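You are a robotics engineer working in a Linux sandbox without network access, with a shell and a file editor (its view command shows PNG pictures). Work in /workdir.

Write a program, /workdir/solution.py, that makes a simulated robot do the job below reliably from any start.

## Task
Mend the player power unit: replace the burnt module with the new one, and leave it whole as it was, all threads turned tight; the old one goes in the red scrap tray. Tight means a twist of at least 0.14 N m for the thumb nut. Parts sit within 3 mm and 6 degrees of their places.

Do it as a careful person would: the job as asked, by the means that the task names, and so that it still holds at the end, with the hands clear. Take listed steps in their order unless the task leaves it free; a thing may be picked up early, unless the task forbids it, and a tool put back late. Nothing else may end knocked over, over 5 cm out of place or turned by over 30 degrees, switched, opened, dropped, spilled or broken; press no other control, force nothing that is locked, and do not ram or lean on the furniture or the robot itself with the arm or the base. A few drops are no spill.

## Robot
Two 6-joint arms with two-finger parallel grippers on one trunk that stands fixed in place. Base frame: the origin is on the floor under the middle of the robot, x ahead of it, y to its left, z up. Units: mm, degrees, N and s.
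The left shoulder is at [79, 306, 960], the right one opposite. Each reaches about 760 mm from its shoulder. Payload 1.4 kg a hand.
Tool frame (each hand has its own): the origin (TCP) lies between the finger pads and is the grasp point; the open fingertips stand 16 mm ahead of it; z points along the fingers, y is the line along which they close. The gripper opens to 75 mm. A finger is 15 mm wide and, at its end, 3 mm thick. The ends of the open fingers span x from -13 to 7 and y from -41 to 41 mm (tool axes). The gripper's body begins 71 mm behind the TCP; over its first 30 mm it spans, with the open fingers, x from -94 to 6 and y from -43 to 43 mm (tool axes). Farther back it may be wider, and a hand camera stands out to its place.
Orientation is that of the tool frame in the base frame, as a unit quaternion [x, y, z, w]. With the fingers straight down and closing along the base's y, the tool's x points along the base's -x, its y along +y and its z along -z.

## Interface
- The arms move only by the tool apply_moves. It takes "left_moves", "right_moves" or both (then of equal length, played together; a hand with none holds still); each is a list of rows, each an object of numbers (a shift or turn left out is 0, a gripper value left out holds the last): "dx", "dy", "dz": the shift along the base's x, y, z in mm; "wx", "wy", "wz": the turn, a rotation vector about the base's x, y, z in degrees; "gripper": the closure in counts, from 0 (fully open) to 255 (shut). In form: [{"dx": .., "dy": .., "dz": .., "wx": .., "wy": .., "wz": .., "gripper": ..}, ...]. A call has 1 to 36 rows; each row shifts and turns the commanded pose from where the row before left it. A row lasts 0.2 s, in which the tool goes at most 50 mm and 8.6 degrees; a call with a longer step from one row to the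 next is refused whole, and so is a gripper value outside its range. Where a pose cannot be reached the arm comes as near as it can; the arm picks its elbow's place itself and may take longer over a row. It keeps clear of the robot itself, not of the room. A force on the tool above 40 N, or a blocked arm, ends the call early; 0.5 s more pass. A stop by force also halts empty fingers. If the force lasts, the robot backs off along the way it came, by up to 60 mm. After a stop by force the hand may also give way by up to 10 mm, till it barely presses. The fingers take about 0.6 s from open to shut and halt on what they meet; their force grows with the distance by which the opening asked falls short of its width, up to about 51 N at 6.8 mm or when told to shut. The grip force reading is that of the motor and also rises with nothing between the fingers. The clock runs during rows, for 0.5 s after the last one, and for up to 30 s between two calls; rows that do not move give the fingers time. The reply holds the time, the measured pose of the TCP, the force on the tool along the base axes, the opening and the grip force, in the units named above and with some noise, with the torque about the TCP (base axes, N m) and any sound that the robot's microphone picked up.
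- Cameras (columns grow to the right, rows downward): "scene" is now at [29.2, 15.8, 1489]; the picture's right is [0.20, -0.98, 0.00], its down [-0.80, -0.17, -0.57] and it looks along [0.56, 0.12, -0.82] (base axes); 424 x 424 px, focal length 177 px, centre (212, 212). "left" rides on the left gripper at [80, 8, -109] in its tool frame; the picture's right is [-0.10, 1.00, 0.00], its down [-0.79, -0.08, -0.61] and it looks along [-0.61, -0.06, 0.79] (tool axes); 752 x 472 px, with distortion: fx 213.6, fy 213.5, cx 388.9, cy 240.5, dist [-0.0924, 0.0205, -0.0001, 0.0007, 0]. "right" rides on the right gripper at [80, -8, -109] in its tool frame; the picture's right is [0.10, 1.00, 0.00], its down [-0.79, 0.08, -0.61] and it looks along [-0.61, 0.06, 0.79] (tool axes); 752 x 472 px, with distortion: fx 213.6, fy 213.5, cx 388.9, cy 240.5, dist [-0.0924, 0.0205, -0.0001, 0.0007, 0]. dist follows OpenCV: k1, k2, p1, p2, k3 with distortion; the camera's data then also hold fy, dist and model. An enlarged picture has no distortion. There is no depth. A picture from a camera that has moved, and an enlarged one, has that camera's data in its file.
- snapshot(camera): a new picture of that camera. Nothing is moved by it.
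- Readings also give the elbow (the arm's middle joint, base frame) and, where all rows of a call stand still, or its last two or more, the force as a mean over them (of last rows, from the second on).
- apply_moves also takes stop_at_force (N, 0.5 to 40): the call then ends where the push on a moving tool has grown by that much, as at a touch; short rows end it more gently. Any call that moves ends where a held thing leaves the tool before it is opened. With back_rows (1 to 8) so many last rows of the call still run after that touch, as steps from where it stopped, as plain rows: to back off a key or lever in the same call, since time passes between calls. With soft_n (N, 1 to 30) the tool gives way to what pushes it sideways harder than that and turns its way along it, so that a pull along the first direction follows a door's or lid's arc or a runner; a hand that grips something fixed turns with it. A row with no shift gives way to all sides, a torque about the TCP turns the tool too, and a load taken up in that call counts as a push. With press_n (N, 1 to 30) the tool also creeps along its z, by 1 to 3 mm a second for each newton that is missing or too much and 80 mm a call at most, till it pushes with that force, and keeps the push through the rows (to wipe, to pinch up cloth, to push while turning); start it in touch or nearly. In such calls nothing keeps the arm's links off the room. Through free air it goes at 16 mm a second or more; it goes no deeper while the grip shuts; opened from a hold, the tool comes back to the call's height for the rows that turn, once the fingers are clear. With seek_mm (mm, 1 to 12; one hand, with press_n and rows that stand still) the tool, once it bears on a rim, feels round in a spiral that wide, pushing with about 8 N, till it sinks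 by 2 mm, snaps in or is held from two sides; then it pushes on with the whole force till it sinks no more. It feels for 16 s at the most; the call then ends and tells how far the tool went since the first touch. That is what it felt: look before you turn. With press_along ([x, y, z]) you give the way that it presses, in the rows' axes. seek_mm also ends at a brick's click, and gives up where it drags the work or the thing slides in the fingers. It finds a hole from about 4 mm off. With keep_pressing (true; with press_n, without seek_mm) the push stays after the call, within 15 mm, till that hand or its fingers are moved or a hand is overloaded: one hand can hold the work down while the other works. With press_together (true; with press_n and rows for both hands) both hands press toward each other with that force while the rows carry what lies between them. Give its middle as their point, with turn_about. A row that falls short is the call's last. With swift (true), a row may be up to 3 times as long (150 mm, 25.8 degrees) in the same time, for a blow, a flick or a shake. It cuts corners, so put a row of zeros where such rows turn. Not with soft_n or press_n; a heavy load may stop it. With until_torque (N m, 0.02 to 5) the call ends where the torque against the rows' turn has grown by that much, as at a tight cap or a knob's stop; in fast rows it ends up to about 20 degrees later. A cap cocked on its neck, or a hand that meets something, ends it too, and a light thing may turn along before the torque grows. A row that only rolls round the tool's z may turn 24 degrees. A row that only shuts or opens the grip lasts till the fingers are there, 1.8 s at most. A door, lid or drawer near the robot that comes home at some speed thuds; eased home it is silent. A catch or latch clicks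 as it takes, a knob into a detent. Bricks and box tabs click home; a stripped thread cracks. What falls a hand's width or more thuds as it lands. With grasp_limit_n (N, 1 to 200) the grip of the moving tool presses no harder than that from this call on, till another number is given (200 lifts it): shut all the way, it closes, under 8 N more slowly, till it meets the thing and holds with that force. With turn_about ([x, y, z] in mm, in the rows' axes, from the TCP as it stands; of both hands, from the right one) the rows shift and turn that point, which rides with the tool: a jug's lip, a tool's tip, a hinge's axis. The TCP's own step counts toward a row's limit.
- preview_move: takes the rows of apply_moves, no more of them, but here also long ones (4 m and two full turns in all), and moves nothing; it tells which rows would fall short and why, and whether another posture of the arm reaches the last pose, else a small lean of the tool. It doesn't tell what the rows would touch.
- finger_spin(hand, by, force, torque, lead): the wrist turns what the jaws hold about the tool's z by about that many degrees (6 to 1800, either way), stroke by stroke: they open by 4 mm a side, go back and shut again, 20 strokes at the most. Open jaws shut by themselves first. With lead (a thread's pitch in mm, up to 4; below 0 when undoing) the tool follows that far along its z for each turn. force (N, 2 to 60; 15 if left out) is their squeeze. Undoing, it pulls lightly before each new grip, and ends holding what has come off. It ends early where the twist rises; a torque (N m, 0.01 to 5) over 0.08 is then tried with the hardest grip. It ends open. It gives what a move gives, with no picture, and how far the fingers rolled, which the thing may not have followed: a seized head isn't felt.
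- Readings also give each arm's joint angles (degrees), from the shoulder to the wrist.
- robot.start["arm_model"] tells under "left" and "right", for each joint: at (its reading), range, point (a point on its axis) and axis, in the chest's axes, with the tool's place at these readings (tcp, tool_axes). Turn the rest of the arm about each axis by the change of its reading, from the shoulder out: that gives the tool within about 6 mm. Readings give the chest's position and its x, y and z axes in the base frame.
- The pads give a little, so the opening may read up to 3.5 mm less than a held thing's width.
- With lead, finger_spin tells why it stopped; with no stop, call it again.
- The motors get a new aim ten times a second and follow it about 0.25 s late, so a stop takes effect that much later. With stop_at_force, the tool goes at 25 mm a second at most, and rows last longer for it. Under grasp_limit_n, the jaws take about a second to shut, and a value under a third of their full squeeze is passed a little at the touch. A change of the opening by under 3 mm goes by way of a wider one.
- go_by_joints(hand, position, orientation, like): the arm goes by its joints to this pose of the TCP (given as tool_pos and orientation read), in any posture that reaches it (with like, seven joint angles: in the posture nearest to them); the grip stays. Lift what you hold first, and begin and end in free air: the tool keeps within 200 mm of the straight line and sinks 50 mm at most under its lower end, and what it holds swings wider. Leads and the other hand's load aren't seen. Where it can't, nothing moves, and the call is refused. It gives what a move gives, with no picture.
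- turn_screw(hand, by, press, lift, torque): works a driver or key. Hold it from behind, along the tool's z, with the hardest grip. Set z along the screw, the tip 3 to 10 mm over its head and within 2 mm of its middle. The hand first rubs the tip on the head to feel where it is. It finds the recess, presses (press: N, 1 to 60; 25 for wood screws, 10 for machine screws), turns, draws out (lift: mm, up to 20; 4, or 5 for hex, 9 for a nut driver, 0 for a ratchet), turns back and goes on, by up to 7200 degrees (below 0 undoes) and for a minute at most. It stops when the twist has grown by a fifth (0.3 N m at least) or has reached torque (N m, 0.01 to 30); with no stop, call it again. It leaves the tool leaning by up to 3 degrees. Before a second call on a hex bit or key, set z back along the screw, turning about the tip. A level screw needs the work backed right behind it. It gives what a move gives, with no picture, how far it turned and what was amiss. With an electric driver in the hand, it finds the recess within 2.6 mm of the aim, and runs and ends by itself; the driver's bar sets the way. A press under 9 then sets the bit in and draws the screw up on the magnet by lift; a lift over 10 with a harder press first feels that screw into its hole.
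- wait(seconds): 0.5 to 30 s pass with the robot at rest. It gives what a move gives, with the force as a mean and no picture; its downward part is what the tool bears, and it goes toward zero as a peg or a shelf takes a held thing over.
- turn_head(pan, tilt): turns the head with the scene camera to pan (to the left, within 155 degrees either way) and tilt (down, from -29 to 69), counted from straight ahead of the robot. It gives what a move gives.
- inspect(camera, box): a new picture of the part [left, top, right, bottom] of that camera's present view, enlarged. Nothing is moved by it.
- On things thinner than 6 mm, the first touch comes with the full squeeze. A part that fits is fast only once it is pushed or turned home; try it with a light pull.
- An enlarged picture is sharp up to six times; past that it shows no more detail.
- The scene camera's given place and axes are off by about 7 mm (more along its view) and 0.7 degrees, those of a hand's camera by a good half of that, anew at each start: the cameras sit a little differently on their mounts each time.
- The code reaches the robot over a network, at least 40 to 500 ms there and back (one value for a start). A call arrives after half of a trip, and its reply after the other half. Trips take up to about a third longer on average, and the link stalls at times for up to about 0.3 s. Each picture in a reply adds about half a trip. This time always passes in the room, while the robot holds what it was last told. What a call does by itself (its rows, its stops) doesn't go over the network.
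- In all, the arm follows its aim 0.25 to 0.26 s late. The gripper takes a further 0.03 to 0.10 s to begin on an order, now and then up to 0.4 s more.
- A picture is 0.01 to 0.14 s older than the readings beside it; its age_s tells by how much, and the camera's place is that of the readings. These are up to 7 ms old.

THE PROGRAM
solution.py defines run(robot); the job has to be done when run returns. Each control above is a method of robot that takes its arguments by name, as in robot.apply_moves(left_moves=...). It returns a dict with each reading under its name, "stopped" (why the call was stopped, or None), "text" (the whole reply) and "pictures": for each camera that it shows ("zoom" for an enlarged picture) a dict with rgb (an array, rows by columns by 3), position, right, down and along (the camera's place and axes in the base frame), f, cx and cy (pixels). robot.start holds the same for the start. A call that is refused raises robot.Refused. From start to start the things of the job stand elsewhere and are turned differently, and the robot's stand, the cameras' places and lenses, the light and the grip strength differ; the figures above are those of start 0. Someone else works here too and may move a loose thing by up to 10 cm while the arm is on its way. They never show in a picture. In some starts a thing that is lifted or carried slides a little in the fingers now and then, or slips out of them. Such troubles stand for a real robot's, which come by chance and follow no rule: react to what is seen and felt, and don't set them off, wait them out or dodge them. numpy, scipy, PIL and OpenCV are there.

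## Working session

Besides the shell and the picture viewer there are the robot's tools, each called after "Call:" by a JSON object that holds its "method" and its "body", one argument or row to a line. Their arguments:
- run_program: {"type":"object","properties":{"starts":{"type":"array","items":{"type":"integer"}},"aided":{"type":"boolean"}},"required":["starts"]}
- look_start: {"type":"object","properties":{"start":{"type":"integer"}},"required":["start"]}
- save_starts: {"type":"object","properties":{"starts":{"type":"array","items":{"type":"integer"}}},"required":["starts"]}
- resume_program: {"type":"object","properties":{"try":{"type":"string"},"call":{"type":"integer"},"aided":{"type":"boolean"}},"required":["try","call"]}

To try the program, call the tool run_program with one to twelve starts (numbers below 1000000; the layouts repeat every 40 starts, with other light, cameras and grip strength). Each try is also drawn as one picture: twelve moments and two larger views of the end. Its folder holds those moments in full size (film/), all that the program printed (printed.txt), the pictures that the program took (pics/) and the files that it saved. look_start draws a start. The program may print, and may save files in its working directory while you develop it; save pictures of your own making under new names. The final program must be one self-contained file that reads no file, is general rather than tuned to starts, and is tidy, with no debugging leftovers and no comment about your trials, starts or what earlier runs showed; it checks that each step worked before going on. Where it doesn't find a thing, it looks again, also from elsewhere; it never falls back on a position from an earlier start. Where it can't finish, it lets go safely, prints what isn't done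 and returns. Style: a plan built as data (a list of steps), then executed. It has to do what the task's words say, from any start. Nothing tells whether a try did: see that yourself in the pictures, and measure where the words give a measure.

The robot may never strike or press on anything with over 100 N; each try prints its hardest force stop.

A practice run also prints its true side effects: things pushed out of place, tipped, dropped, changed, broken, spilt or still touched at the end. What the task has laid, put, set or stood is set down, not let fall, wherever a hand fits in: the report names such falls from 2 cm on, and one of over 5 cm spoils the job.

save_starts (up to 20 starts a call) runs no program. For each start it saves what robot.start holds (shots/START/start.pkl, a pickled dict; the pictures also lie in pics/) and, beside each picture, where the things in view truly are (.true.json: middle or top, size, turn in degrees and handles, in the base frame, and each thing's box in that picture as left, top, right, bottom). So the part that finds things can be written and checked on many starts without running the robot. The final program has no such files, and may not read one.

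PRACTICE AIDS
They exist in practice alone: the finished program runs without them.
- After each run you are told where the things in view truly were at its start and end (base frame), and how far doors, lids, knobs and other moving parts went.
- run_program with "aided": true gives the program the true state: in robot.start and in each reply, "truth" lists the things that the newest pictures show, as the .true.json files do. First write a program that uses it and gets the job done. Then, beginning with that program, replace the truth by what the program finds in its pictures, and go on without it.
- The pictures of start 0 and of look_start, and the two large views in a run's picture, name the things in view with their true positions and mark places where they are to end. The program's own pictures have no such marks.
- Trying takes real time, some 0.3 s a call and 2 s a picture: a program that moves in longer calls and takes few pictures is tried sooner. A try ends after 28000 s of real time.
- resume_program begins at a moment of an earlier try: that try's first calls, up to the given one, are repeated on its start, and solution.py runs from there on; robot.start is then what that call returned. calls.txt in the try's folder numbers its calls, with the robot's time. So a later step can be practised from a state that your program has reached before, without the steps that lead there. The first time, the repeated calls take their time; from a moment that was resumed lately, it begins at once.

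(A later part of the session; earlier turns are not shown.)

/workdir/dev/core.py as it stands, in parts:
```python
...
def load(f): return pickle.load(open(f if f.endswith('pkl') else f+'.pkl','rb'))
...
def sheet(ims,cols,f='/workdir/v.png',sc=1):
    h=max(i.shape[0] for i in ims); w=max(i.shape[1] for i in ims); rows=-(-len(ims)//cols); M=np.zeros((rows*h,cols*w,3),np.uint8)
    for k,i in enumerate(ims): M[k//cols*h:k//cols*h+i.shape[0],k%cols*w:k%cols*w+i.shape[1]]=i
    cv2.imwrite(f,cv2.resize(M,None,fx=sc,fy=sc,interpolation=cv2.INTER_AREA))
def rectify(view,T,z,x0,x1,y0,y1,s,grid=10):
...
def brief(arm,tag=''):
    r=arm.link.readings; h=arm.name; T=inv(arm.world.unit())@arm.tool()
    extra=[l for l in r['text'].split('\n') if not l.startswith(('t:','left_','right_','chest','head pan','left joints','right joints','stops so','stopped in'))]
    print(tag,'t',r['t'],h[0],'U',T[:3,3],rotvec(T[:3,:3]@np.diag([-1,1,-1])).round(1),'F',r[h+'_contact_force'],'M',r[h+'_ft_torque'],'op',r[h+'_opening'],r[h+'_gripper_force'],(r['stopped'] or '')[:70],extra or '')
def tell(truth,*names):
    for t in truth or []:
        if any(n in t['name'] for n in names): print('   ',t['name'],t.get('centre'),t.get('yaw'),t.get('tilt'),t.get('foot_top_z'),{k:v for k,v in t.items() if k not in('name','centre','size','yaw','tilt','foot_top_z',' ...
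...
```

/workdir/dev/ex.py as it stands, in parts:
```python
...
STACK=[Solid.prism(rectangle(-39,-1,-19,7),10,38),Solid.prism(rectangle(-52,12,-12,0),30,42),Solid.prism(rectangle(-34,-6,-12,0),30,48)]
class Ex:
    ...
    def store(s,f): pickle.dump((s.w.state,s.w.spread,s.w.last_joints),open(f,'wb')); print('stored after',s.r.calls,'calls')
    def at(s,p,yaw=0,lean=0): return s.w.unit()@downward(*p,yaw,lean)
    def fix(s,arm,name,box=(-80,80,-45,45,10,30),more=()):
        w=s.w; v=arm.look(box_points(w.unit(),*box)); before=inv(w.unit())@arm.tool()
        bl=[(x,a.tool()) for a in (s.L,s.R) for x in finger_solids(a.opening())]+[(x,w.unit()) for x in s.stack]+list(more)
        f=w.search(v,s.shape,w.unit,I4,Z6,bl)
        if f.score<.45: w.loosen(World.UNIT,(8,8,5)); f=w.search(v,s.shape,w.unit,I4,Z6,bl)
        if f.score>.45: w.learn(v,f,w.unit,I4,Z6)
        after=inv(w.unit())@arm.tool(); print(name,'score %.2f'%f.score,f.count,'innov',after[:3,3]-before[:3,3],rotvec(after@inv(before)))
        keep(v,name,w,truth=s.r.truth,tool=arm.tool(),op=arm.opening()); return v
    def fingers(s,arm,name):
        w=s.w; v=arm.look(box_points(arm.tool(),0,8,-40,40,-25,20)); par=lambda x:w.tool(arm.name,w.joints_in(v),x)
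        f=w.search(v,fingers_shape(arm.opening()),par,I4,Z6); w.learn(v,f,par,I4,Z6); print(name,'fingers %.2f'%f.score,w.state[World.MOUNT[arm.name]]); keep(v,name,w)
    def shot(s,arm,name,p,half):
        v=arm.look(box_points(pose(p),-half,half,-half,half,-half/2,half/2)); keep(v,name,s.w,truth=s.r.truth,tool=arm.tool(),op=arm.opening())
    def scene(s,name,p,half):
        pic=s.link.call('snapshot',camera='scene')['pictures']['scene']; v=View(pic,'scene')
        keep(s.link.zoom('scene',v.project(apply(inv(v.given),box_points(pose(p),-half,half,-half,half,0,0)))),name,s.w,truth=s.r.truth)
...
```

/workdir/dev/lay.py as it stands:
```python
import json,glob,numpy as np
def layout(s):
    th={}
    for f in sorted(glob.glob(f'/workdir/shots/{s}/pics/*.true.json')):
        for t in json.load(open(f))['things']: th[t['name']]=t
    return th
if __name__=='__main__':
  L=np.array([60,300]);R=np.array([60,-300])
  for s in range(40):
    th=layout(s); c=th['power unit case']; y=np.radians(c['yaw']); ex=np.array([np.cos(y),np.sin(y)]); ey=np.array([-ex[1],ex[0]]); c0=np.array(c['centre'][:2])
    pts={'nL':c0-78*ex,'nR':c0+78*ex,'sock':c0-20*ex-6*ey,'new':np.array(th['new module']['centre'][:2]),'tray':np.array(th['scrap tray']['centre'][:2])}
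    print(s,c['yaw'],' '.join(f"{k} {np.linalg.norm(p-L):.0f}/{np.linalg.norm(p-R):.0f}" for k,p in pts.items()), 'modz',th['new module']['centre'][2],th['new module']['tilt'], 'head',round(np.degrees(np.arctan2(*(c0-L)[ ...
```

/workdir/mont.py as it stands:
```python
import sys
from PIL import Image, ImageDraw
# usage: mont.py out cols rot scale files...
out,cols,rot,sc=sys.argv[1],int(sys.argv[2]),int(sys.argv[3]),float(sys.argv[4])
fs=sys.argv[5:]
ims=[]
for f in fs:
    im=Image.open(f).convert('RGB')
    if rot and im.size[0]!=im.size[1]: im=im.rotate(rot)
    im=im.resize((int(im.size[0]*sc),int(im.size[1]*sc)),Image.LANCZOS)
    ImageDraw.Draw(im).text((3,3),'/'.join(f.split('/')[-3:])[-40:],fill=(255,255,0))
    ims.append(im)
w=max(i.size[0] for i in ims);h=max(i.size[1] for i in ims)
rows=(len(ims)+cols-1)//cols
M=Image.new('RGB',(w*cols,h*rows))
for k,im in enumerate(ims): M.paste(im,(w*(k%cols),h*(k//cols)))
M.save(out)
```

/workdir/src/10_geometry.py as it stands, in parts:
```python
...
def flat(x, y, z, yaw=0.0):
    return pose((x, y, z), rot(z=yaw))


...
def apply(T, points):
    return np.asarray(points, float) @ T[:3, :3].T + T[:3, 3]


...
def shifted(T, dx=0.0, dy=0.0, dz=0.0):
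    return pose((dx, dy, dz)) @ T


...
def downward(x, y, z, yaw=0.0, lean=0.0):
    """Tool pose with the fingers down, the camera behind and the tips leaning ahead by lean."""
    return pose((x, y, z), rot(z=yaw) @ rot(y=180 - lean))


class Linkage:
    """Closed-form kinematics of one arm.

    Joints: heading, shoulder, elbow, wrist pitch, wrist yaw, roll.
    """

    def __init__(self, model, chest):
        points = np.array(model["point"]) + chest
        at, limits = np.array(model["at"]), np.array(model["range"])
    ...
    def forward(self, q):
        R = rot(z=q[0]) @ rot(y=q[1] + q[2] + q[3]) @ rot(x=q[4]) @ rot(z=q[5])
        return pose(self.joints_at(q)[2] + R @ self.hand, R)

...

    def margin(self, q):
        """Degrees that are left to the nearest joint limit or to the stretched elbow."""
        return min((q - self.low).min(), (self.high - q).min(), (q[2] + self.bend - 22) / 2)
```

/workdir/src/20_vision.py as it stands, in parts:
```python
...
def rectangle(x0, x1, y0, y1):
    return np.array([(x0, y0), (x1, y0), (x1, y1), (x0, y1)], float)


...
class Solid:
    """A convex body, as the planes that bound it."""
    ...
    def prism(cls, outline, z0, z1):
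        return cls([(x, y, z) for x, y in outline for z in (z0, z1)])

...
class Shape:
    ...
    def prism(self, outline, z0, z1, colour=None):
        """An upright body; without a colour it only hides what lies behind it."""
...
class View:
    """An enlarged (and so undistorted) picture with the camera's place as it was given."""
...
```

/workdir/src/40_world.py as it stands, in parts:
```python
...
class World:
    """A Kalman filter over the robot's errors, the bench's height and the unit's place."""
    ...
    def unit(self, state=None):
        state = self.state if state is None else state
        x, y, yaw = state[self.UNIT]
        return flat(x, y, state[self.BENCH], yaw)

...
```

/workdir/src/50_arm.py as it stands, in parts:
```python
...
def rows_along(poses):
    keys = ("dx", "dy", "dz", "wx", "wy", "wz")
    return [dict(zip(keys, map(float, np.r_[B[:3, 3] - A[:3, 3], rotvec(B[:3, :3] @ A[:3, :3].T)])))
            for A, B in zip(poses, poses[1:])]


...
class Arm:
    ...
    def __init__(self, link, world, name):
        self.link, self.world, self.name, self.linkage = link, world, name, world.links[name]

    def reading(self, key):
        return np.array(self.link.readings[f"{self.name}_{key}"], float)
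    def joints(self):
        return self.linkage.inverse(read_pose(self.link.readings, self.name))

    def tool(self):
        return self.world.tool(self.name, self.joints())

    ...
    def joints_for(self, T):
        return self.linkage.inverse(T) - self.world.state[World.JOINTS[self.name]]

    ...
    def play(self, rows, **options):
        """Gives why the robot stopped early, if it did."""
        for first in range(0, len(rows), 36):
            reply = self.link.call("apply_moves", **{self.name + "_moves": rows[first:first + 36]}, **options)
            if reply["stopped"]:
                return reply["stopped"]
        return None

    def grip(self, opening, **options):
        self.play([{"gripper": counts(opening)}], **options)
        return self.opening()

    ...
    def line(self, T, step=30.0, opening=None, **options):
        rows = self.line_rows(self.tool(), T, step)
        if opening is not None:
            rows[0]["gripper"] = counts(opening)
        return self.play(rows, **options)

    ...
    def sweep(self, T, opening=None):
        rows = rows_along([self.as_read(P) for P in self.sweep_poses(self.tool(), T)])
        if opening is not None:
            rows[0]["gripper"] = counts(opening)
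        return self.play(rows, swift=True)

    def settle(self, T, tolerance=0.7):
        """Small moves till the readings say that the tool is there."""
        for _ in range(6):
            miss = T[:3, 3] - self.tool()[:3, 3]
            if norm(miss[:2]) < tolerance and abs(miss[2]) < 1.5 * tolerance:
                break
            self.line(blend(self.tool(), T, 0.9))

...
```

```bash
cd /workdir/dev; cat > t18.py <<'EOF'
from lay import *
allrel={}
for s in range(40):
    th=layout(s)
    if 'parts pad' not in th: print(s,th['power unit case']['centre'],th['scrap tray']['centre'],th['new module']['centre']); continue
    p=np.array(th['parts pad']['centre'][:2])
    c=th['power unit case']; t=th['scrap tray']; m=th['new module']
    if s>35: print(s,'pad',p,'unit',c['centre'][:2],'rel',c['centre'][:2]-p,c['yaw'],'tray',t['centre'][:2]-p,t['yaw'],'mod',m['centre'][:2]-p,m['yaw'])
    for k,v in th.items():
        if 'centre' in v and 'size' in v: allrel.setdefault(k,[]).append(list(v['centre'][:2]-p)+list(v['size'])+[v.get('yaw',0) or 0])
for k,v in allrel.items():
    v=np.array(v); print(k,len(v),v[:,:2].min(0),v[:,:2].max(0),v[0,2:])
EOF
python3 t18.py | sed 's/\.0//g; s/\. / /g; s/\.\]/]/g; s/  */ /g'; cd ..; python3 mont.py v.png 3 0 0.62 runs/015_start{3,9,15,33,34,36}/s0.png
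```

```text
36 [521, 217, 780] [570, -34, 760] [652, 96, 757]
37 pad [ 615 -155] unit [485, 203] rel [-130 358] -107 tray [-53 113] -119 mod [-77 -2] -3
38 pad [515 -55] unit [436, 130] rel [-79 185] -89 tray [-125 -20] -90 mod [-42 -62] 153
39 pad [515 -55] unit [405, 164] rel [-110 219] -117 tray [-125 -20] -90 mod [-61 84] -44
power unit case 39 [-144 149] [-43 390] [ 176 92 61 -125]
vented cover 39 [-144 149] [-43 390] [ 176 98 54 -125]
new module 39 [-170 -65] [ 31 225] [32 20 14 54]
thumb nut 39 [-159 71] [-30 432] [ 22 21 14 -125]
scrap tray 39 [-136 -42] [-53 160] [100 90 20 117]
parts pad 39 [0 0] [0 0] [ 56 44 9 -90]
heat sink 27 [-153 169] [-41 411] [ 37 25 13 -71]
power unit leaflet 27 [-109 -333] [ -39 -264] [420 193 265 -92]
soldering iron 11 [ 152 -101] [ 153 -100] [191 16 16 0]
player front panel 5 [207 227] [207 227] [355 40 18 -5]
solder reel 5 [ 121 -173] [ 121 -173] [69 48 23 0]
large cross screwdriver 5 [159 181] [159 181] [ 240 34 29 -178]
iron stand 4 [ 164 -100] [ 164 -100] [ 60 198 57 -90]
steel rule 1 [246 333] [246 333] [ 100 18 1 -172]
```

View /workdir/v.png

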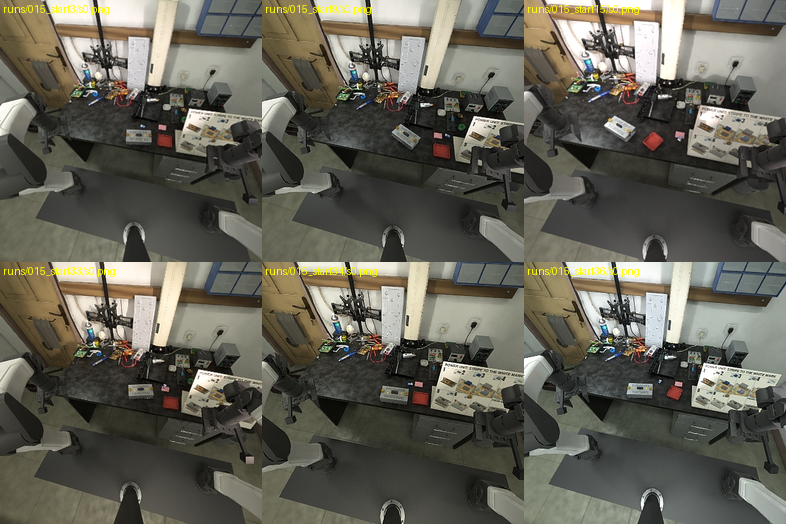

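```bash
cd /workdir; python3 - <<'EOF'
import re
p='src/10_geometry.py'; s=open(p).read()
s=s.replace('''    def margin(self, q):
        """Degrees that are left''','''    def give(self, q, force):
        """Degrees by which the soft joints must be aimed ahead for the tool to push with this force."""
        place = self.forward(q)[:3, 3]
        levers = np.array([self.forward(q + 0.01 * e)[:3, 3] - place for e in np.eye(6)]) / np.radians(10)
        return np.degrees(levers @ force / JOINT_STIFFNESS)

    def margin(self, q):
        """Degrees that are left''')
s=s.replace('''class Linkage:''','''JOINT_STIFFNESS = np.array([80.0, 80.0, 80.0, 10.0, 10.0, 10.0])       # N m per radian


class Linkage:''')
open(p,'w').write(s)
p='src/50_arm.py'; s=open(p).read()
s=s.replace('''        self.link, self.world, self.name, self.linkage = link, world, name, world.links[name]
''','''        self.link, self.world, self.name, self.linkage = link, world, name, world.links[name]
        self.lead = np.zeros(6)
''')
s=s.replace('''    def settle(self''','''    def push(self, force, shift=(0, 0, 0), rows=3, **options):
        """Aim so that the tool pushes with this force, while it moves on by shift."""
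        start, end = self.joints(), self.joints_for(shifted(self.tool(), *shift))
        lead = self.linkage.give(end, np.array(force, float))
        start, end, self.lead = start + self.lead, end + lead, lead
        rows = max(rows, int(np.abs(end - start).sum() / 6) + 1)
        return self.play(rows_along([self.linkage.forward(q) for q in np.linspace(start, end, rows + 1)]), **options)

    def settle(self''')
open(p,'w').write(s)
EOF
cat > solution.py <<'EOF'
import sys; sys.path.insert(0,'/workdir/dev')
from ex import *
def run(robot):
    e=Ex(robot,27); w,L,R=e.w,e.L,e.R
    w.state[World.UNIT]=450.8,294.3,-69.3; w.spread[30:34,30:34]=np.diag([2,2,1,1])**2
    x,P=load('/workdir/dev/s013.pkl'); w.state[:6]=x[:6]*[-1,1,1,1,-1,-1]; w.state[12:15]=(3.1,.2,3.9)
    L.sweep(e.at((0,-5,105),90),opening=40); e.fingers(L,'fl'); e.fix(L,'a'); 
    L.sweep(downward(300,430,900,10))
    P=apply(w.unit(),(31,8,28.4)); hd=np.degrees(np.arctan2(P[1]+300,P[0]-60))
    H=lambda dz: downward(*(apply(w.unit(),(32,8,28.4+dz))),hd,62)@flat(0,0,-16,-90)
    R.sweep(shifted(H(140),-60,-80)); R.sweep(shifted(H(70),-20,-30),opening=40); e.fingers(R,'fr'); e.fix(R,'c')
    R.line(H(30),opening=1); e.fix(R,'d'); R.line(H(8)); R.settle(H(8),1); brief(R)
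    R.push((0,0,0),(0,0,-6)); brief(R,'touch')
    R.push((0,0,-4)); brief(R,'4')
    R.push((0,0,-8)); brief(R,'8')
    G=lambda dz: e.at((-20,-6,43.5+dz),0,25)@flat(0,0,-12)
    L.sweep(G(60),opening=24); L.line(G(20)); e.fix(L,'f'); brief(L)
    L.line(G(2),10); L.settle(G(2)); e.fix(L,'g'); L.settle(G(1)); brief(L); brief(R); e.scene('s2',P,150)
    L.grip(5); brief(L)
    for f in (2,4,6,8):
        L.push((0,0,f),rows=2); brief(L,f)
        if 'pop' in e.link.readings['text']: break
    L.push((0,0,0),(0,0,12)); brief(L); e.shot(L,'h',L.tool()[:3,3]-(0,0,20),45)
    L.line(G(45)); e.shot(L,'i',L.tool()[:3,3]-(0,0,20),45)
    Pk=lambda dz: downward(440,470,750+dz,60,25)@flat(0,0,-12)
    L.sweep(Pk(60)); L.line(Pk(20)); brief(L); e.shot(L,'j',L.tool()[:3,3]-(0,0,20),45); L.push((0,0,0),(0,0,-9)); brief(L); L.grip(30); brief(L)
    L.line(Pk(45)); e.shot(L,'k',(440,470,758),45); tell(e.r.truth,'case','sink')
    L.sweep(downward(440,470,820,-30)); e.shot(L,'l',(440,470,758),45)
    e.stack=STACK[:1]
    L.sweep(G(60),opening=36); L.line(G(25)); e.fix(L,'m'); e.shot(L,'n',apply(w.unit(),(-20,-6,30)),35);  tell(e.r.truth,'case','sink')
    e.store('/workdir/dev/s021.pkl'); pickle.dump(R.lead,open('/workdir/dev/lead.pkl','wb'))
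EOF
```

```text
(no output)
```

Call:
{"method": "resume_program", "body": {
  "try": "runs/013_start27",
  "call": 170,
  "aided": true
}}

```text
start 27: the program ran to its end; ended at 308 s after 51 calls; force stops 1, the hardest at 40 N; side effects: none; picture: runs/021_start27/film.png
truly, at the start (base frame, mm): power unit case middle [451.0, 294.0, 780.0], turned -70.0 degrees; vented cover middle [451.0, 294.0, 793.0], turned -70.0 degrees; new module middle [464.0, 141.0, 757.0], turned 73.0 degrees; thumb nut middle [424.0, 367.0, 809.0], turned -70.0 degrees; thumb nut middle [477.0, 221.0, 809.0], turned -70.0 degrees; red scrap tray top [397.0, -35.0, 754.0], turned 7.0 degrees; scrap tray middle [397.0, -35.0, 760.0], turned 7.0 degrees; parts pad middle [515.0, -55.0, 754.0], turned -90.0 degrees; power unit leaflet middle [420.0, -326.0, 883.0], turned -92.0 degrees
truly, at the end (base frame, mm): power unit case middle [451.0, 294.0, 780.0], turned -69.0 degrees; heat sink middle [438.0, 311.0, 781.0], turned -69.0 degrees; vented cover middle [409.0, 502.0, 777.0], turned -30.0 degrees; new module middle [464.0, 141.0, 757.0], turned 73.0 degrees; heat sink clamp middle [458.0, 452.0, 791.0], turned 39.0 degrees; thumb nut middle [328.0, 370.0, 757.0], turned -8.0 degrees; thumb nut middle [333.0, 289.0, 757.0], turned 11.0 degrees; burnt module middle [438.0, 310.0, 771.0], turned -69.0 degrees; player front panel middle [722.0, 172.0, 789.0], turned -5.0 degrees; scrap tray middle [397.0, -35.0, 760.0], turned 7.0 degrees; large cross screwdriver middle [674.0, 126.0, 795.0], turned -178.0 degrees; parts pad middle [515.0, -55.0, 754.0], turned -90.0 degrees; player top cover middle [737.0, 80.0, 765.0], turned -95.0 degrees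; tweezers leg middle [764.0, 409.0, 755.0], turned to -0.0 degrees (shut 0.0, open 4.0); steel tweezers middle [753.0, 408.0, 751.0], turned -173.0 degrees; red test probe middle [796.0, 354.0, 755.0], turned -155.0 degrees
truly, parts that move: tweezers leg turns from 0 (shut) to 4 (open) degrees: -0 at the start, -0 to -0 on the way, -0 at the end
28.3] F [-0.1, 0.5, 0.4] M [0.02, 0.01, 0.0] op 0.2 44.8  
touch t 277.0 r U [39.44 -2.36 44.28] [ -23.    77.9 -127.9] F [0.6, -0.3, 1.2] M [-0.03, 0.03, 0.0] op 0.2 44.7  
4 t 278.1 r U [40.32 -4.45 37.76] [ -22.8   77.  -128.3] F [0.0, 1.7, 2.7] M [0.04, 0.01, 0.02] op 0.2 44.9  
8 t 280.1 r U [39.88 -1.26 43.12] [ -23.2   79.  -127.5] F [-0.6, -0.9, -0.4] M [0.04, -0.05, -0.05] op 0.2 44.8 stopped in row 3 (right hand): the arm was blocked (hand on something  
f score 0.78 385 innov [-0.45 -0.57  1.04] [0.21 0.05 0.16]
 t 283.0 l U [-22.95  -4.    77.26] [  0.4 -25.   -0.4] F [0.7, -0.7, -0.6] M [0.01, 0.02, 0.02] op 23.6 0.1  
g score 0.82 319 innov [ 0.92 -0.18  0.1 ] [ 0.03 -0.04 -0.11]
 t 288.6 l U [-25.06  -6.39  55.03] [ -0.1 -25.    0.1] F [-0.7, -1.0, 0.8] M [0.0, -0.02, -0.01] op 23.7 0.0  
 t 288.6 r U [40.73 -2.09 40.69] [ -23.1   78.2 -127.9] F [0.3, -0.4, -0.7] M [0.0, 0.0, -0.01] op 0.2 45.1  
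 t 289.7 l U [-25.46  -4.95  55.51] [ -0.  -25.2  -0.1] F [0.2, -1.2, 1.9] M [0.07, 0.06, 0.08] op 10.0 45.0  
2 t 290.6 l U [-25.33  -4.89  55.62] [ -0.  -25.2   0.1] F [0.0, -0.4, -0.1] M [0.05, 0.03, -0.06] op 10.0 44.6  
4 t 291.6 l U [-24.73  -5.01  55.82] [ -0.  -25.2  -0.1] F [-0.4, -0.7, -3.5] M [0.04, 0.07, 0.04] op 10.0 45.0  
6 t 292.5 l U [-25.05  -5.54  56.78] [ -0.2 -25.2   0.1] F [0.8, 0.4, -4.4] M [0.0, 0.09, -0.02] op 10.0 44.7  
8 t 293.5 l U [-24.01  -4.54  58.89] [  0.  -25.3   0. ] F [-0.3, 0.5, -1.1] M [0.03, -0.01, -0.02] op 10.0 45.3  ['heard: pop']
 t 294.6 l U [-26.25  -7.23  63.63] [ -0.6 -25.    0.2] F [-0.4, -0.2, -0.8] M [-0.02, -0.01, 0.0] op 10.0 44.2  
 t 299.5 l U [-164.22   50.16   61.62] [ 28.7 -13.6 126.5] F [-5.8, -4.0, 20.4] M [-0.18, 0.24, 0.04] op 10.0 44.7  
 t 300.8 l U [-164.18   50.25   61.25] [ 28.9 -13.6 126.4] F [-5.6, -3.7, 25.0] M [-0.2, 0.21, 0.03] op 10.0 44.7  
 t 301.7 l U [-165.17   63.45   55.48] [ 31.3 -16.2 126.2] F [1.2, 0.0, 0.6] M [-0.01, -0.02, 0.0] op 29.9 0.1 stopped in row 1 (left hand): the force on the tool passed its limit a 
    power unit case [451.0, 294.0, 780.0] -69.0 0 [750.0, 811.0] 
    heat sink [438.0, 311.0, 781.0] -69.0 0 [775.0, 788.0] 
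    heat sink clamp [443.0, 470.0, 795.0] 52.0 0 [786.0, 804.0] 
m score 0.85 406 innov [-0.95 -0.07  0.16] [0.01 0.01 0.11]
    power unit case [451.0, 294.0, 780.0] -69.0 0 [750.0, 811.0] 
    heat sink [438.0, 311.0, 781.0] -69.0 0 [775.0, 788.0] 
    heat sink clamp [458.0, 452.0, 791.0] 39.0 90 [786.0, 797.0] 
stored after 51 calls
```

```bash
cd /workdir; grep -n "" runs/021_start27/calls.txt | sed -n '178,200p' | cut -c1-400; head -8 runs/021_start27/printed.txt | cut -c1-200; python3 mont.py v.png 2 180 0.9 runs/021_start27/{g,h,i,n}.png
```

```text
178:178 269.8 s inspect
179:179 272.4 s apply_moves
180:180 272.5 s inspect
181:181 273.6 s apply_moves
182:182 274.3 s apply_moves
183:183 275.1 s apply_moves
184:184 275.8 s apply_moves
185:185 277.0 s apply_moves
186:186 278.1 s apply_moves
187:187 280.1 s apply_moves
188:188 282.0 s apply_moves
189:189 283.0 s apply_moves
190:190 283.0 s inspect
191:191 284.6 s apply_moves
192:192 285.4 s apply_moves
193:193 286.1 s apply_moves
194:194 286.2 s inspect
195:195 287.1 s apply_moves
196:196 287.8 s apply_moves
197:197 288.6 s apply_moves
198:198 288.6 s snapshot
199:199 288.7 s inspect
200:200 289.7 s apply_moves
fl fingers 0.90 [ 2.89 -1.1   5.67  0.03  0.03  0.12]
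a score 0.82 636 innov [-3.8  -2.08  1.21] [-0.18 -0.02  0.25]
fr fingers 0.96 [-0.65  1.56 -2.26 -0.15  0.14  0.22]
c score 0.52 412 innov [-8.22 -6.23  8.56] [ 1.72 -0.69  1.35]
d score 0.64 409 innov [ 2.93  0.14 -2.36] [-0.3  -0.15 -0.12]
 t 275.8 r U [40.1  -3.11 43.65] [ -22.9   77.1 -128.3] F [-0.1, 0.5, 0.4] M [0.02, 0.01, 0.0] op 0.2 44.8  
touch t 277.0 r U [39.44 -2.36 44.28] [ -23.    77.9 -127.9] F [0.6, -0.3, 1.2] M [-0.03, 0.03, 0.0] op 0.2 44.7  
4 t 278.1 r U [40.32 -4.45 37.76] [ -22.8   77.  -128.3] F [0.0, 1.7, 2.7] M [0.04, 0.01, 0.02] op 0.2 44.9  
```

View /workdir/v.png

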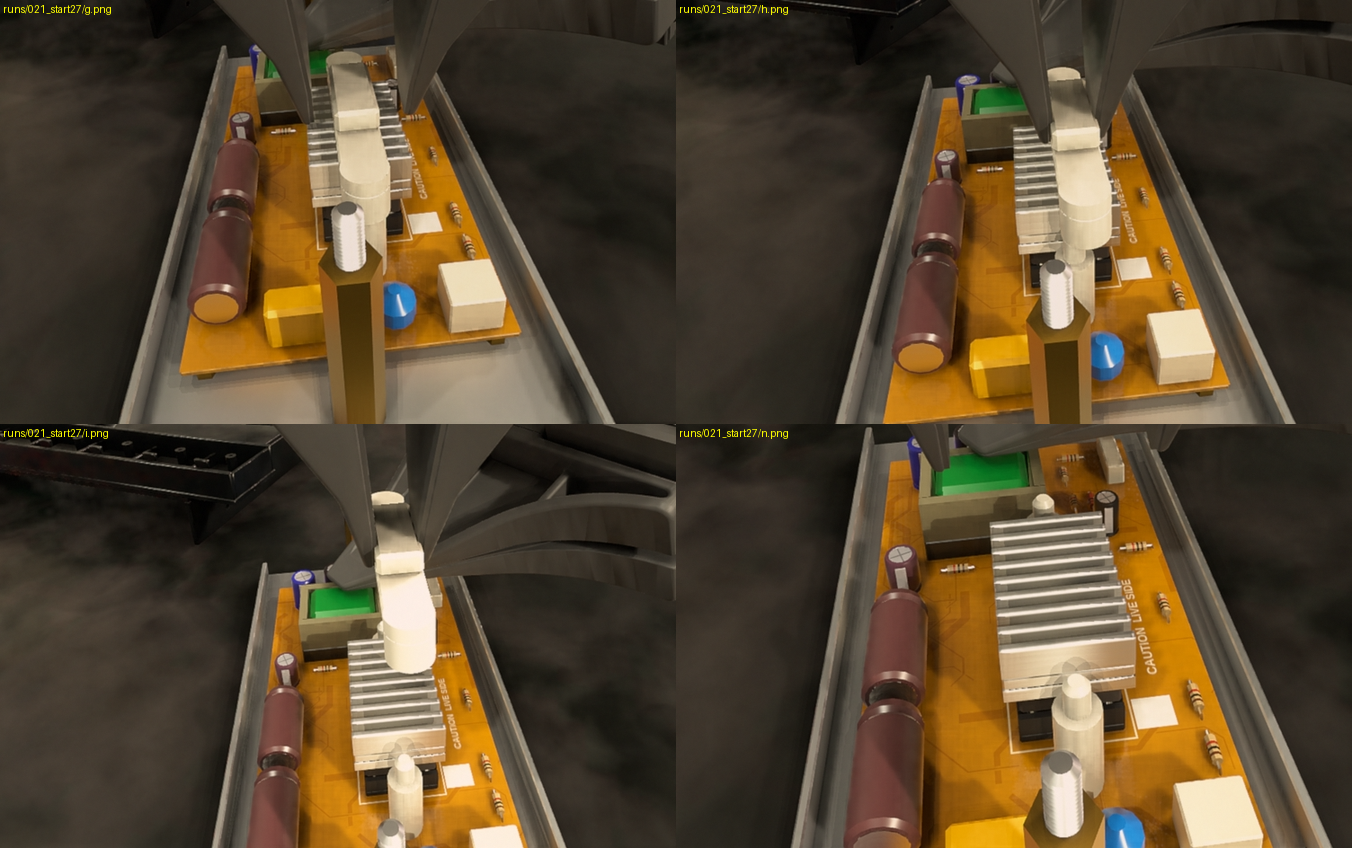

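```bash
cd /workdir; tail -1 runs/021_start27/calls.txt; cat > solution.py <<'EOF'
import sys; sys.path.insert(0,'/workdir/dev')
from ex import *
def run(robot):
    e=Ex(robot,27,'/workdir/dev/s021.pkl'); w,L,R=e.w,e.L,e.R; e.stack=STACK[:1]
    R.push((0,0,-4)); brief(R,'4'); R.push((0,0,-5.5)); brief(R,'5.5'); print(e.link.readings['stopped'])
    G=lambda dz: e.at((-20,-6,29+dz),0,25)@flat(0,0,-14)
    L.line(G(15)); e.fix(L,'a'); L.line(G(2),10); L.settle(G(2)); e.fix(L,'b'); L.settle(G(1)); brief(L)
    L.grip(19); brief(L)
    for f in (1,2,3,4):
        L.push((0,0,f),rows=2); brief(L,f)
        if (inv(w.unit())@L.tool())[2,3]>48: break
    L.push((0,0,0),(0,0,12)); brief(L); e.shot(L,'c',L.tool()[:3,3]-(0,0,15),40)
    L.line(G(50)); e.shot(L,'d',L.tool()[:3,3]-(0,0,15),30); tell(e.r.truth,'case','sink','burnt')
    Pk=lambda dz: downward(560,420,754+dz,20,25)@flat(0,0,-14)
    L.sweep(Pk(70)); L.line(Pk(15)); brief(L); e.shot(L,'e',L.tool()[:3,3]-(0,0,15),30); L.push((0,0,-1.5),(0,0,-15),rows=4); brief(L); L.grip(40); L.push((0,0,0),(0,0,30)); brief(L)
    e.shot(L,'f',(560,420,756),35); tell(e.r.truth,'case','sink')
    L.sweep(downward(540,420,810,-30,15)); e.shot(L,'g',(560,420,756),35); L.sweep(downward(540,420,880,-30,15))
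    e.stack=[Solid.prism(rectangle(-37,-3,-17,5),10,28)]
    G=lambda dz: e.at((-20,-6,21+dz),0,25)@flat(0,0,-14)
    L.sweep(G(70),opening=32); L.line(G(35)); e.fix(L,'h'); e.shot(L,'i',apply(w.unit(),(-20,-6,22)),30); 
    L.line(G(12)); e.fix(L,'j'); L.line(G(2),10); L.settle(G(1)); e.fix(L,'k'); L.settle(G(1)); brief(L); tell(e.r.truth,'case','burnt')
    e.store('/workdir/dev/s022.pkl'); pickle.dump(R.lead,open('/workdir/dev/lead.pkl','wb'))
    L.grip(14); brief(L)
    for f in (2,4,6,8,10,12):
        L.push((0,0,f),rows=2); brief(L,f); brief(R,'     ')
        if 'pop' in e.link.readings['text'] or (inv(w.unit())@L.tool())[2,3]>44: break
    L.push((0,0,0),(0,0,12)); brief(L); e.shot(L,'l',L.tool()[:3,3]-(0,0,15),40); L.line(G(45)); e.shot(L,'m',L.tool()[:3,3]-(0,0,15),25); e.shot(L,'n',apply(w.unit(),(-20,-6,15)),25); tell(e.r.truth,'case','burnt')
EOF
```

```text
221 308.1 s inspect
```

Call:
{"method": "resume_program", "body": {
  "try": "runs/021_start27",
  "call": 221,
  "aided": true
}}

```text
start 27: the program ran to its end; ended at 345 s after 47 calls; force stops 1, the hardest at 40 N; side effects: pu case is still touched; pu burnt is still touched; picture: runs/022_start27/film.png
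truly, at the start (base frame, mm): power unit case middle [451.0, 294.0, 780.0], turned -70.0 degrees; vented cover middle [451.0, 294.0, 793.0], turned -70.0 degrees; new module middle [464.0, 141.0, 757.0], turned 73.0 degrees; thumb nut middle [424.0, 367.0, 809.0], turned -70.0 degrees; thumb nut middle [477.0, 221.0, 809.0], turned -70.0 degrees; red scrap tray top [397.0, -35.0, 754.0], turned 7.0 degrees; scrap tray middle [397.0, -35.0, 760.0], turned 7.0 degrees; parts pad middle [515.0, -55.0, 754.0], turned -90.0 degrees; power unit leaflet middle [420.0, -326.0, 883.0], turned -92.0 degrees
truly, at the end (base frame, mm): power unit case middle [449.0, 294.0, 780.0], turned -69.0 degrees; heat sink middle [556.0, 418.0, 756.0], turned 20.0 degrees; vented cover middle [406.0, 500.0, 777.0], turned -31.0 degrees; new module middle [464.0, 141.0, 757.0], turned 73.0 degrees; heat sink clamp middle [459.0, 440.0, 791.0], turned 41.0 degrees; thumb nut middle [328.0, 370.0, 757.0], turned -8.0 degrees; thumb nut middle [333.0, 289.0, 757.0], turned 11.0 degrees; burnt module middle [434.0, 310.0, 814.0], turned -69.0 degrees; player front panel middle [722.0, 172.0, 789.0], turned -5.0 degrees; scrap tray middle [397.0, -35.0, 760.0], turned 7.0 degrees; large cross screwdriver middle [674.0, 126.0, 795.0], turned -178.0 degrees; parts pad middle [515.0, -55.0, 754.0], turned -90.0 degrees; player top cover middle [737.0, 80.0, 765.0], turned -95.0 degrees; tweezers leg middle [764.0, 409.0, 755.0], turned to -0.0 degrees (shut 0.0, open 4.0); steel tweezers middle [753.0, 408.0, 751.0], turned -173.0 degrees; red test probe middle [796.0, 354.0, 755.0], turned -155.0 degrees
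truly, parts that move: tweezers leg turns from 0 (shut) to 4 (open) degrees: -0 at the start, -0 to -0 on the way, -0 at the end
.54  45.95] [  0.2 -25.5  -0. ] F [-0.2, -0.1, 0.1] M [0.02, 0.01, -0.01] op 23.8 44.8  
 t 319.8 l U [-25.93  -7.84  51.19] [ -0.6 -25.    0.2] F [-1.6, -1.1, 0.2] M [0.03, 0.0, 0.02] op 23.8 45.3  
    power unit case [449.0, 294.0, 780.0] -69.0 0 [750.0, 811.0] 
    heat sink [435.0, 310.0, 829.0] -69.0 0 [822.0, 835.0] 
    heat sink clamp [459.0, 440.0, 791.0] 41.0 90 [786.0, 797.0] 
    burnt module [437.0, 310.0, 771.0] -69.0 0 [764.0, 778.0] 
 t 324.2 l U [-79.28 142.34  34.46] [ 19.9 -19.8  88.2] F [0.8, 1.0, 1.1] M [0.02, 0.07, -0.02] op 23.8 44.9  
 t 325.7 l U [-80.07 140.68  19.9 ] [ 19.7 -19.4  88.1] F [-2.4, -1.7, 2.7] M [0.05, -0.08, 0.0] op 23.8 44.7  
 t 327.8 l U [-79.92 139.93  39.5 ] [ 19.1 -19.1  88.2] F [0.6, 0.1, -1.0] M [-0.01, 0.0, 0.01] op 39.9 0.0  
    power unit case [449.0, 294.0, 780.0] -69.0 0 [750.0, 811.0] 
    heat sink [556.0, 418.0, 756.0] 20.0 0 [750.0, 763.0] 
    heat sink clamp [459.0, 440.0, 791.0] 41.0 90 [786.0, 797.0] 
h score 0.80 398 innov [-0.91  0.72  0.02] [0.06 0.02 0.25]
j score 0.79 313 innov [ 1.46 -0.75 -0.2 ] [-0.04 -0.   -0.22]
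k score 0.78 271 innov [ 0.08  0.1  -0.33] [-0.02  0.02 -0.04]
 t 338.1 l U [-25.85  -6.11  34.12] [  0. -25.  -0.] F [-0.2, 1.6, 0.0] M [0.0, 0.03, -0.03] op 32.1 0.0  
    power unit case [449.0, 294.0, 780.0] -69.0 0 [750.0, 811.0] 
    burnt module [437.0, 310.0, 771.0] -69.0 0 [764.0, 778.0] 
stored after 38 calls
 t 339.6 l U [-24.75  -6.08  33.63] [ -0.1 -24.9  -0.3] F [-2.1, -0.5, 0.6] M [0.01, -0.05, -0.04] op 20.2 57.2  
2 t 340.6 l U [-25.3   -5.56  34.32] [  0.  -25.   -0.2] F [0.1, 0.1, -1.7] M [0.0, -0.01, 0.0] op 20.2 56.9  
      t 340.6 r U [42.38 -3.29 36.63] [ -22.8   77.  -128.6] F [-0.2, 0.0, 5.8] M [0.08, 0.0, -0.02] op 0.0 44.2  
4 t 341.5 l U [-24.89  -5.61  34.53] [  0.  -25.   -0.2] F [-0.8, -0.4, -3.5] M [0.02, -0.04, -0.03] op 20.2 57.4  
      t 341.5 r U [42.38 -3.29 36.63] [ -22.8   77.  -128.6] F [-0.5, -0.5, 5.4] M [0.07, -0.01, 0.03] op 0.0 44.0  
6 t 342.5 l U [-25.01  -3.98  38.4 ] [  0.2 -25.3  -0.1] F [-0.6, 0.0, -0.3] M [0.01, -0.01, -0.01] op 18.7 48.7  ['heard: pop']
      t 342.5 r U [42.38 -3.29 36.63] [ -22.8   77.  -128.6] F [-0.6, -0.9, 5.4] M [0.02, -0.02, -0.04] op 0.0 44.3  ['heard: pop']
 t 343.6 l U [-24.6   -5.97  41.98] [ -0.3 -25.4  -0. ] F [-0.4, -0.2, 0.0] M [-0.02, -0.02, 0.01] op 19.0 35.2  
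    power unit case [449.0, 294.0, 780.0] -69.0 0 [750.0, 811.0] 
    burnt module [434.0, 310.0, 814.0] -69.0 1 [806.0, 821.0]
```

```bash
cd /workdir; head -14 runs/022_start27/printed.txt | cut -c1-330; python3 mont.py v.png 3 180 0.66 runs/022_start27/{d,f,g,i,k,l,m,n}.png
```

```text
4 t 309.1 r U [41.78 -3.71 36.96] [ -22.7   77.2 -128.5] F [-0.4, -0.1, 3.9] M [0.05, 0.02, 0.01] op 0.0 44.4  
5.5 t 310.2 r U [43.45 -2.93 36.75] [ -22.6   77.  -128.7] F [-0.5, -0.3, 4.7] M [0.09, -0.03, 0.02] op 0.0 44.8  
None
a score 0.59 344 innov [0.59 0.49 0.28] [ 0.09 -0.05 -0.13]
b score 0.80 266 innov [ 0.85  0.19 -0.47] [-0.06  0.05 -0.12]
 t 313.8 l U [-25.28  -5.89  42.57] [ -0.1 -24.9   0.2] F [-0.2, -0.3, -0.8] M [-0.03, -0.01, 0.01] op 36.2 0.0  
 t 314.8 l U [-26.43  -5.79  42.74] [ -0.2 -25.    0.3] F [0.5, 0.7, -0.6] M [0.01, -0.01, 0.0] op 23.8 45.0  
1 t 315.7 l U [-25.16  -6.15  42.45] [ -0.3 -24.9   0.1] F [-0.8, 0.2, 0.1] M [-0.01, -0.03, 0.04] op 23.8 44.9  
2 t 316.7 l U [-25.02  -5.78  42.75] [ -0.1 -25.    0.1] F [-0.2, -0.2, -0.5] M [0.03, 0.02, 0.02] op 23.8 45.1  
3 t 317.6 l U [-24.55  -5.42  43.85] [ -0.1 -25.    0.1] F [0.0, -0.1, -0.2] M [0.02, 0.01, 0.02] op 23.8 45.3  
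4 t 318.6 l U [-23.05  -3.54  45.95] [  0.2 -25.5  -0. ] F [-0.2, -0.1, 0.1] M [0.02, 0.01, -0.01] op 23.8 44.8  
 t 319.8 l U [-25.93  -7.84  51.19] [ -0.6 -25.    0.2] F [-1.6, -1.1, 0.2] M [0.03, 0.0, 0.02] op 23.8 45.3  
    power unit case [449.0, 294.0, 780.0] -69.0 0 [750.0, 811.0] 
    heat sink [435.0, 310.0, 829.0] -69.0 0 [822.0, 835.0] 
```

View /workdir/v.png

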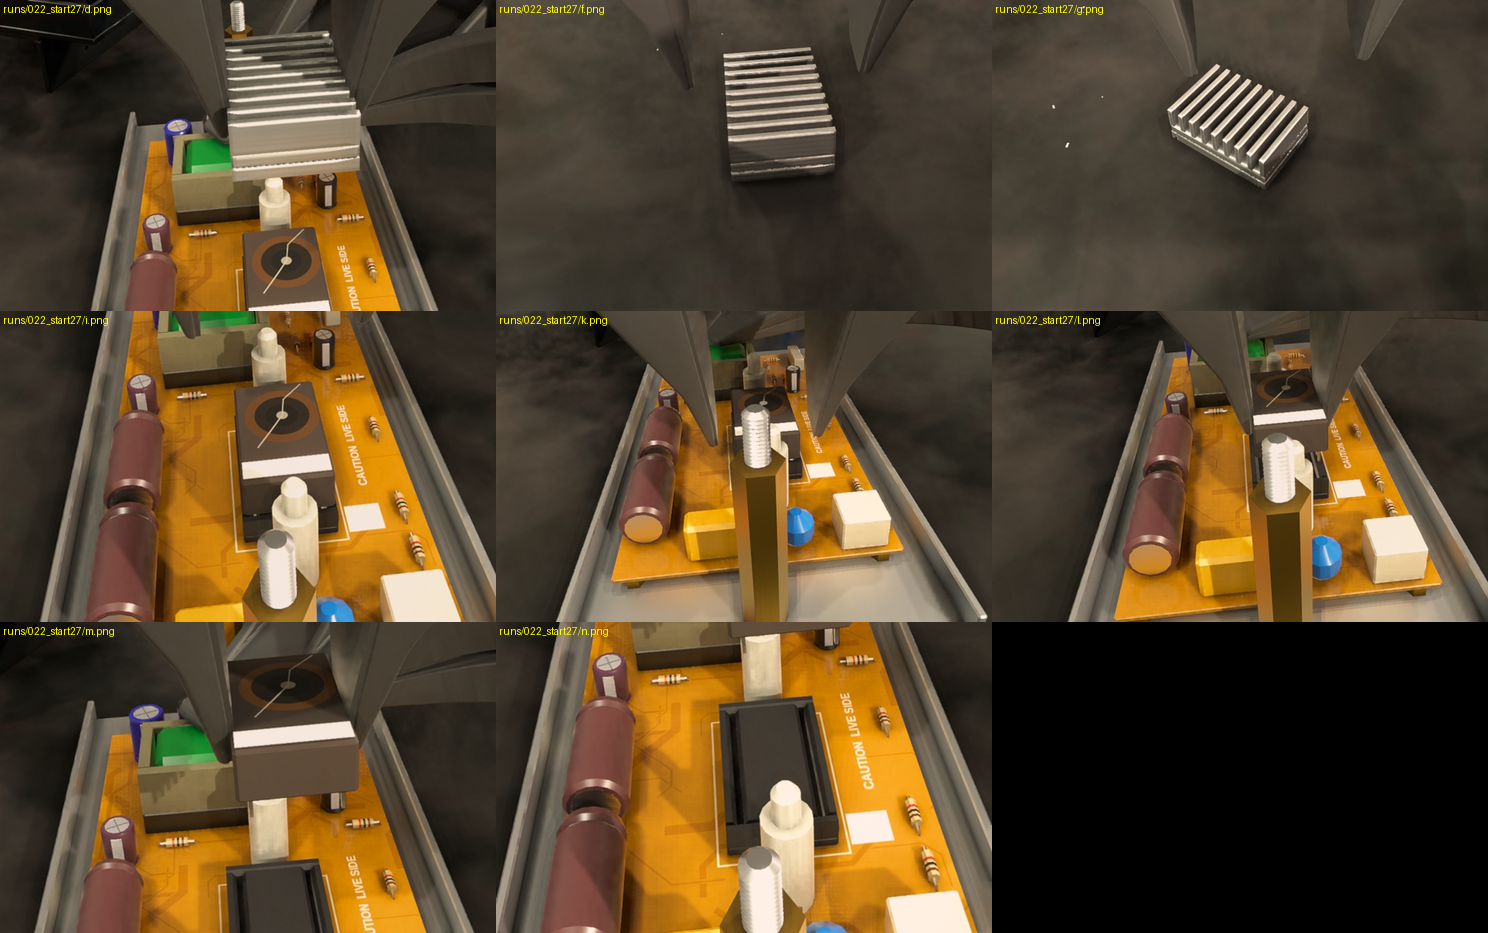

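```bash
cd /workdir/dev; cat > t19.py <<'EOF'
from core import *
def V(n):
    d=load(n); return View(d['pic'],d['camera']),d
v,d=V('/workdir/runs/022_start27/n'); T=inv(d['C'])@d['U']
a=rectify(v,T,18,-50,10,-25,15,12,5)
g=lambda im:(255*(im/255.)**.55).astype(np.uint8)
v2,d2=V('/workdir/runs/022_start27/i'); b=rectify(v2,inv(d2['C'])@d2['U'],28,-50,10,-25,15,12,5)
sheet([g(a),g(b),g(v.rgb[::-1,::-1,::-1][80:400,280:620].repeat(2,0).repeat(2,1))[:480],g(V('/workdir/runs/022_start27/m')[0].rgb[::-1,::-1,::-1])],2)
EOF
python3 t19.py
```

```text
(no output)
```

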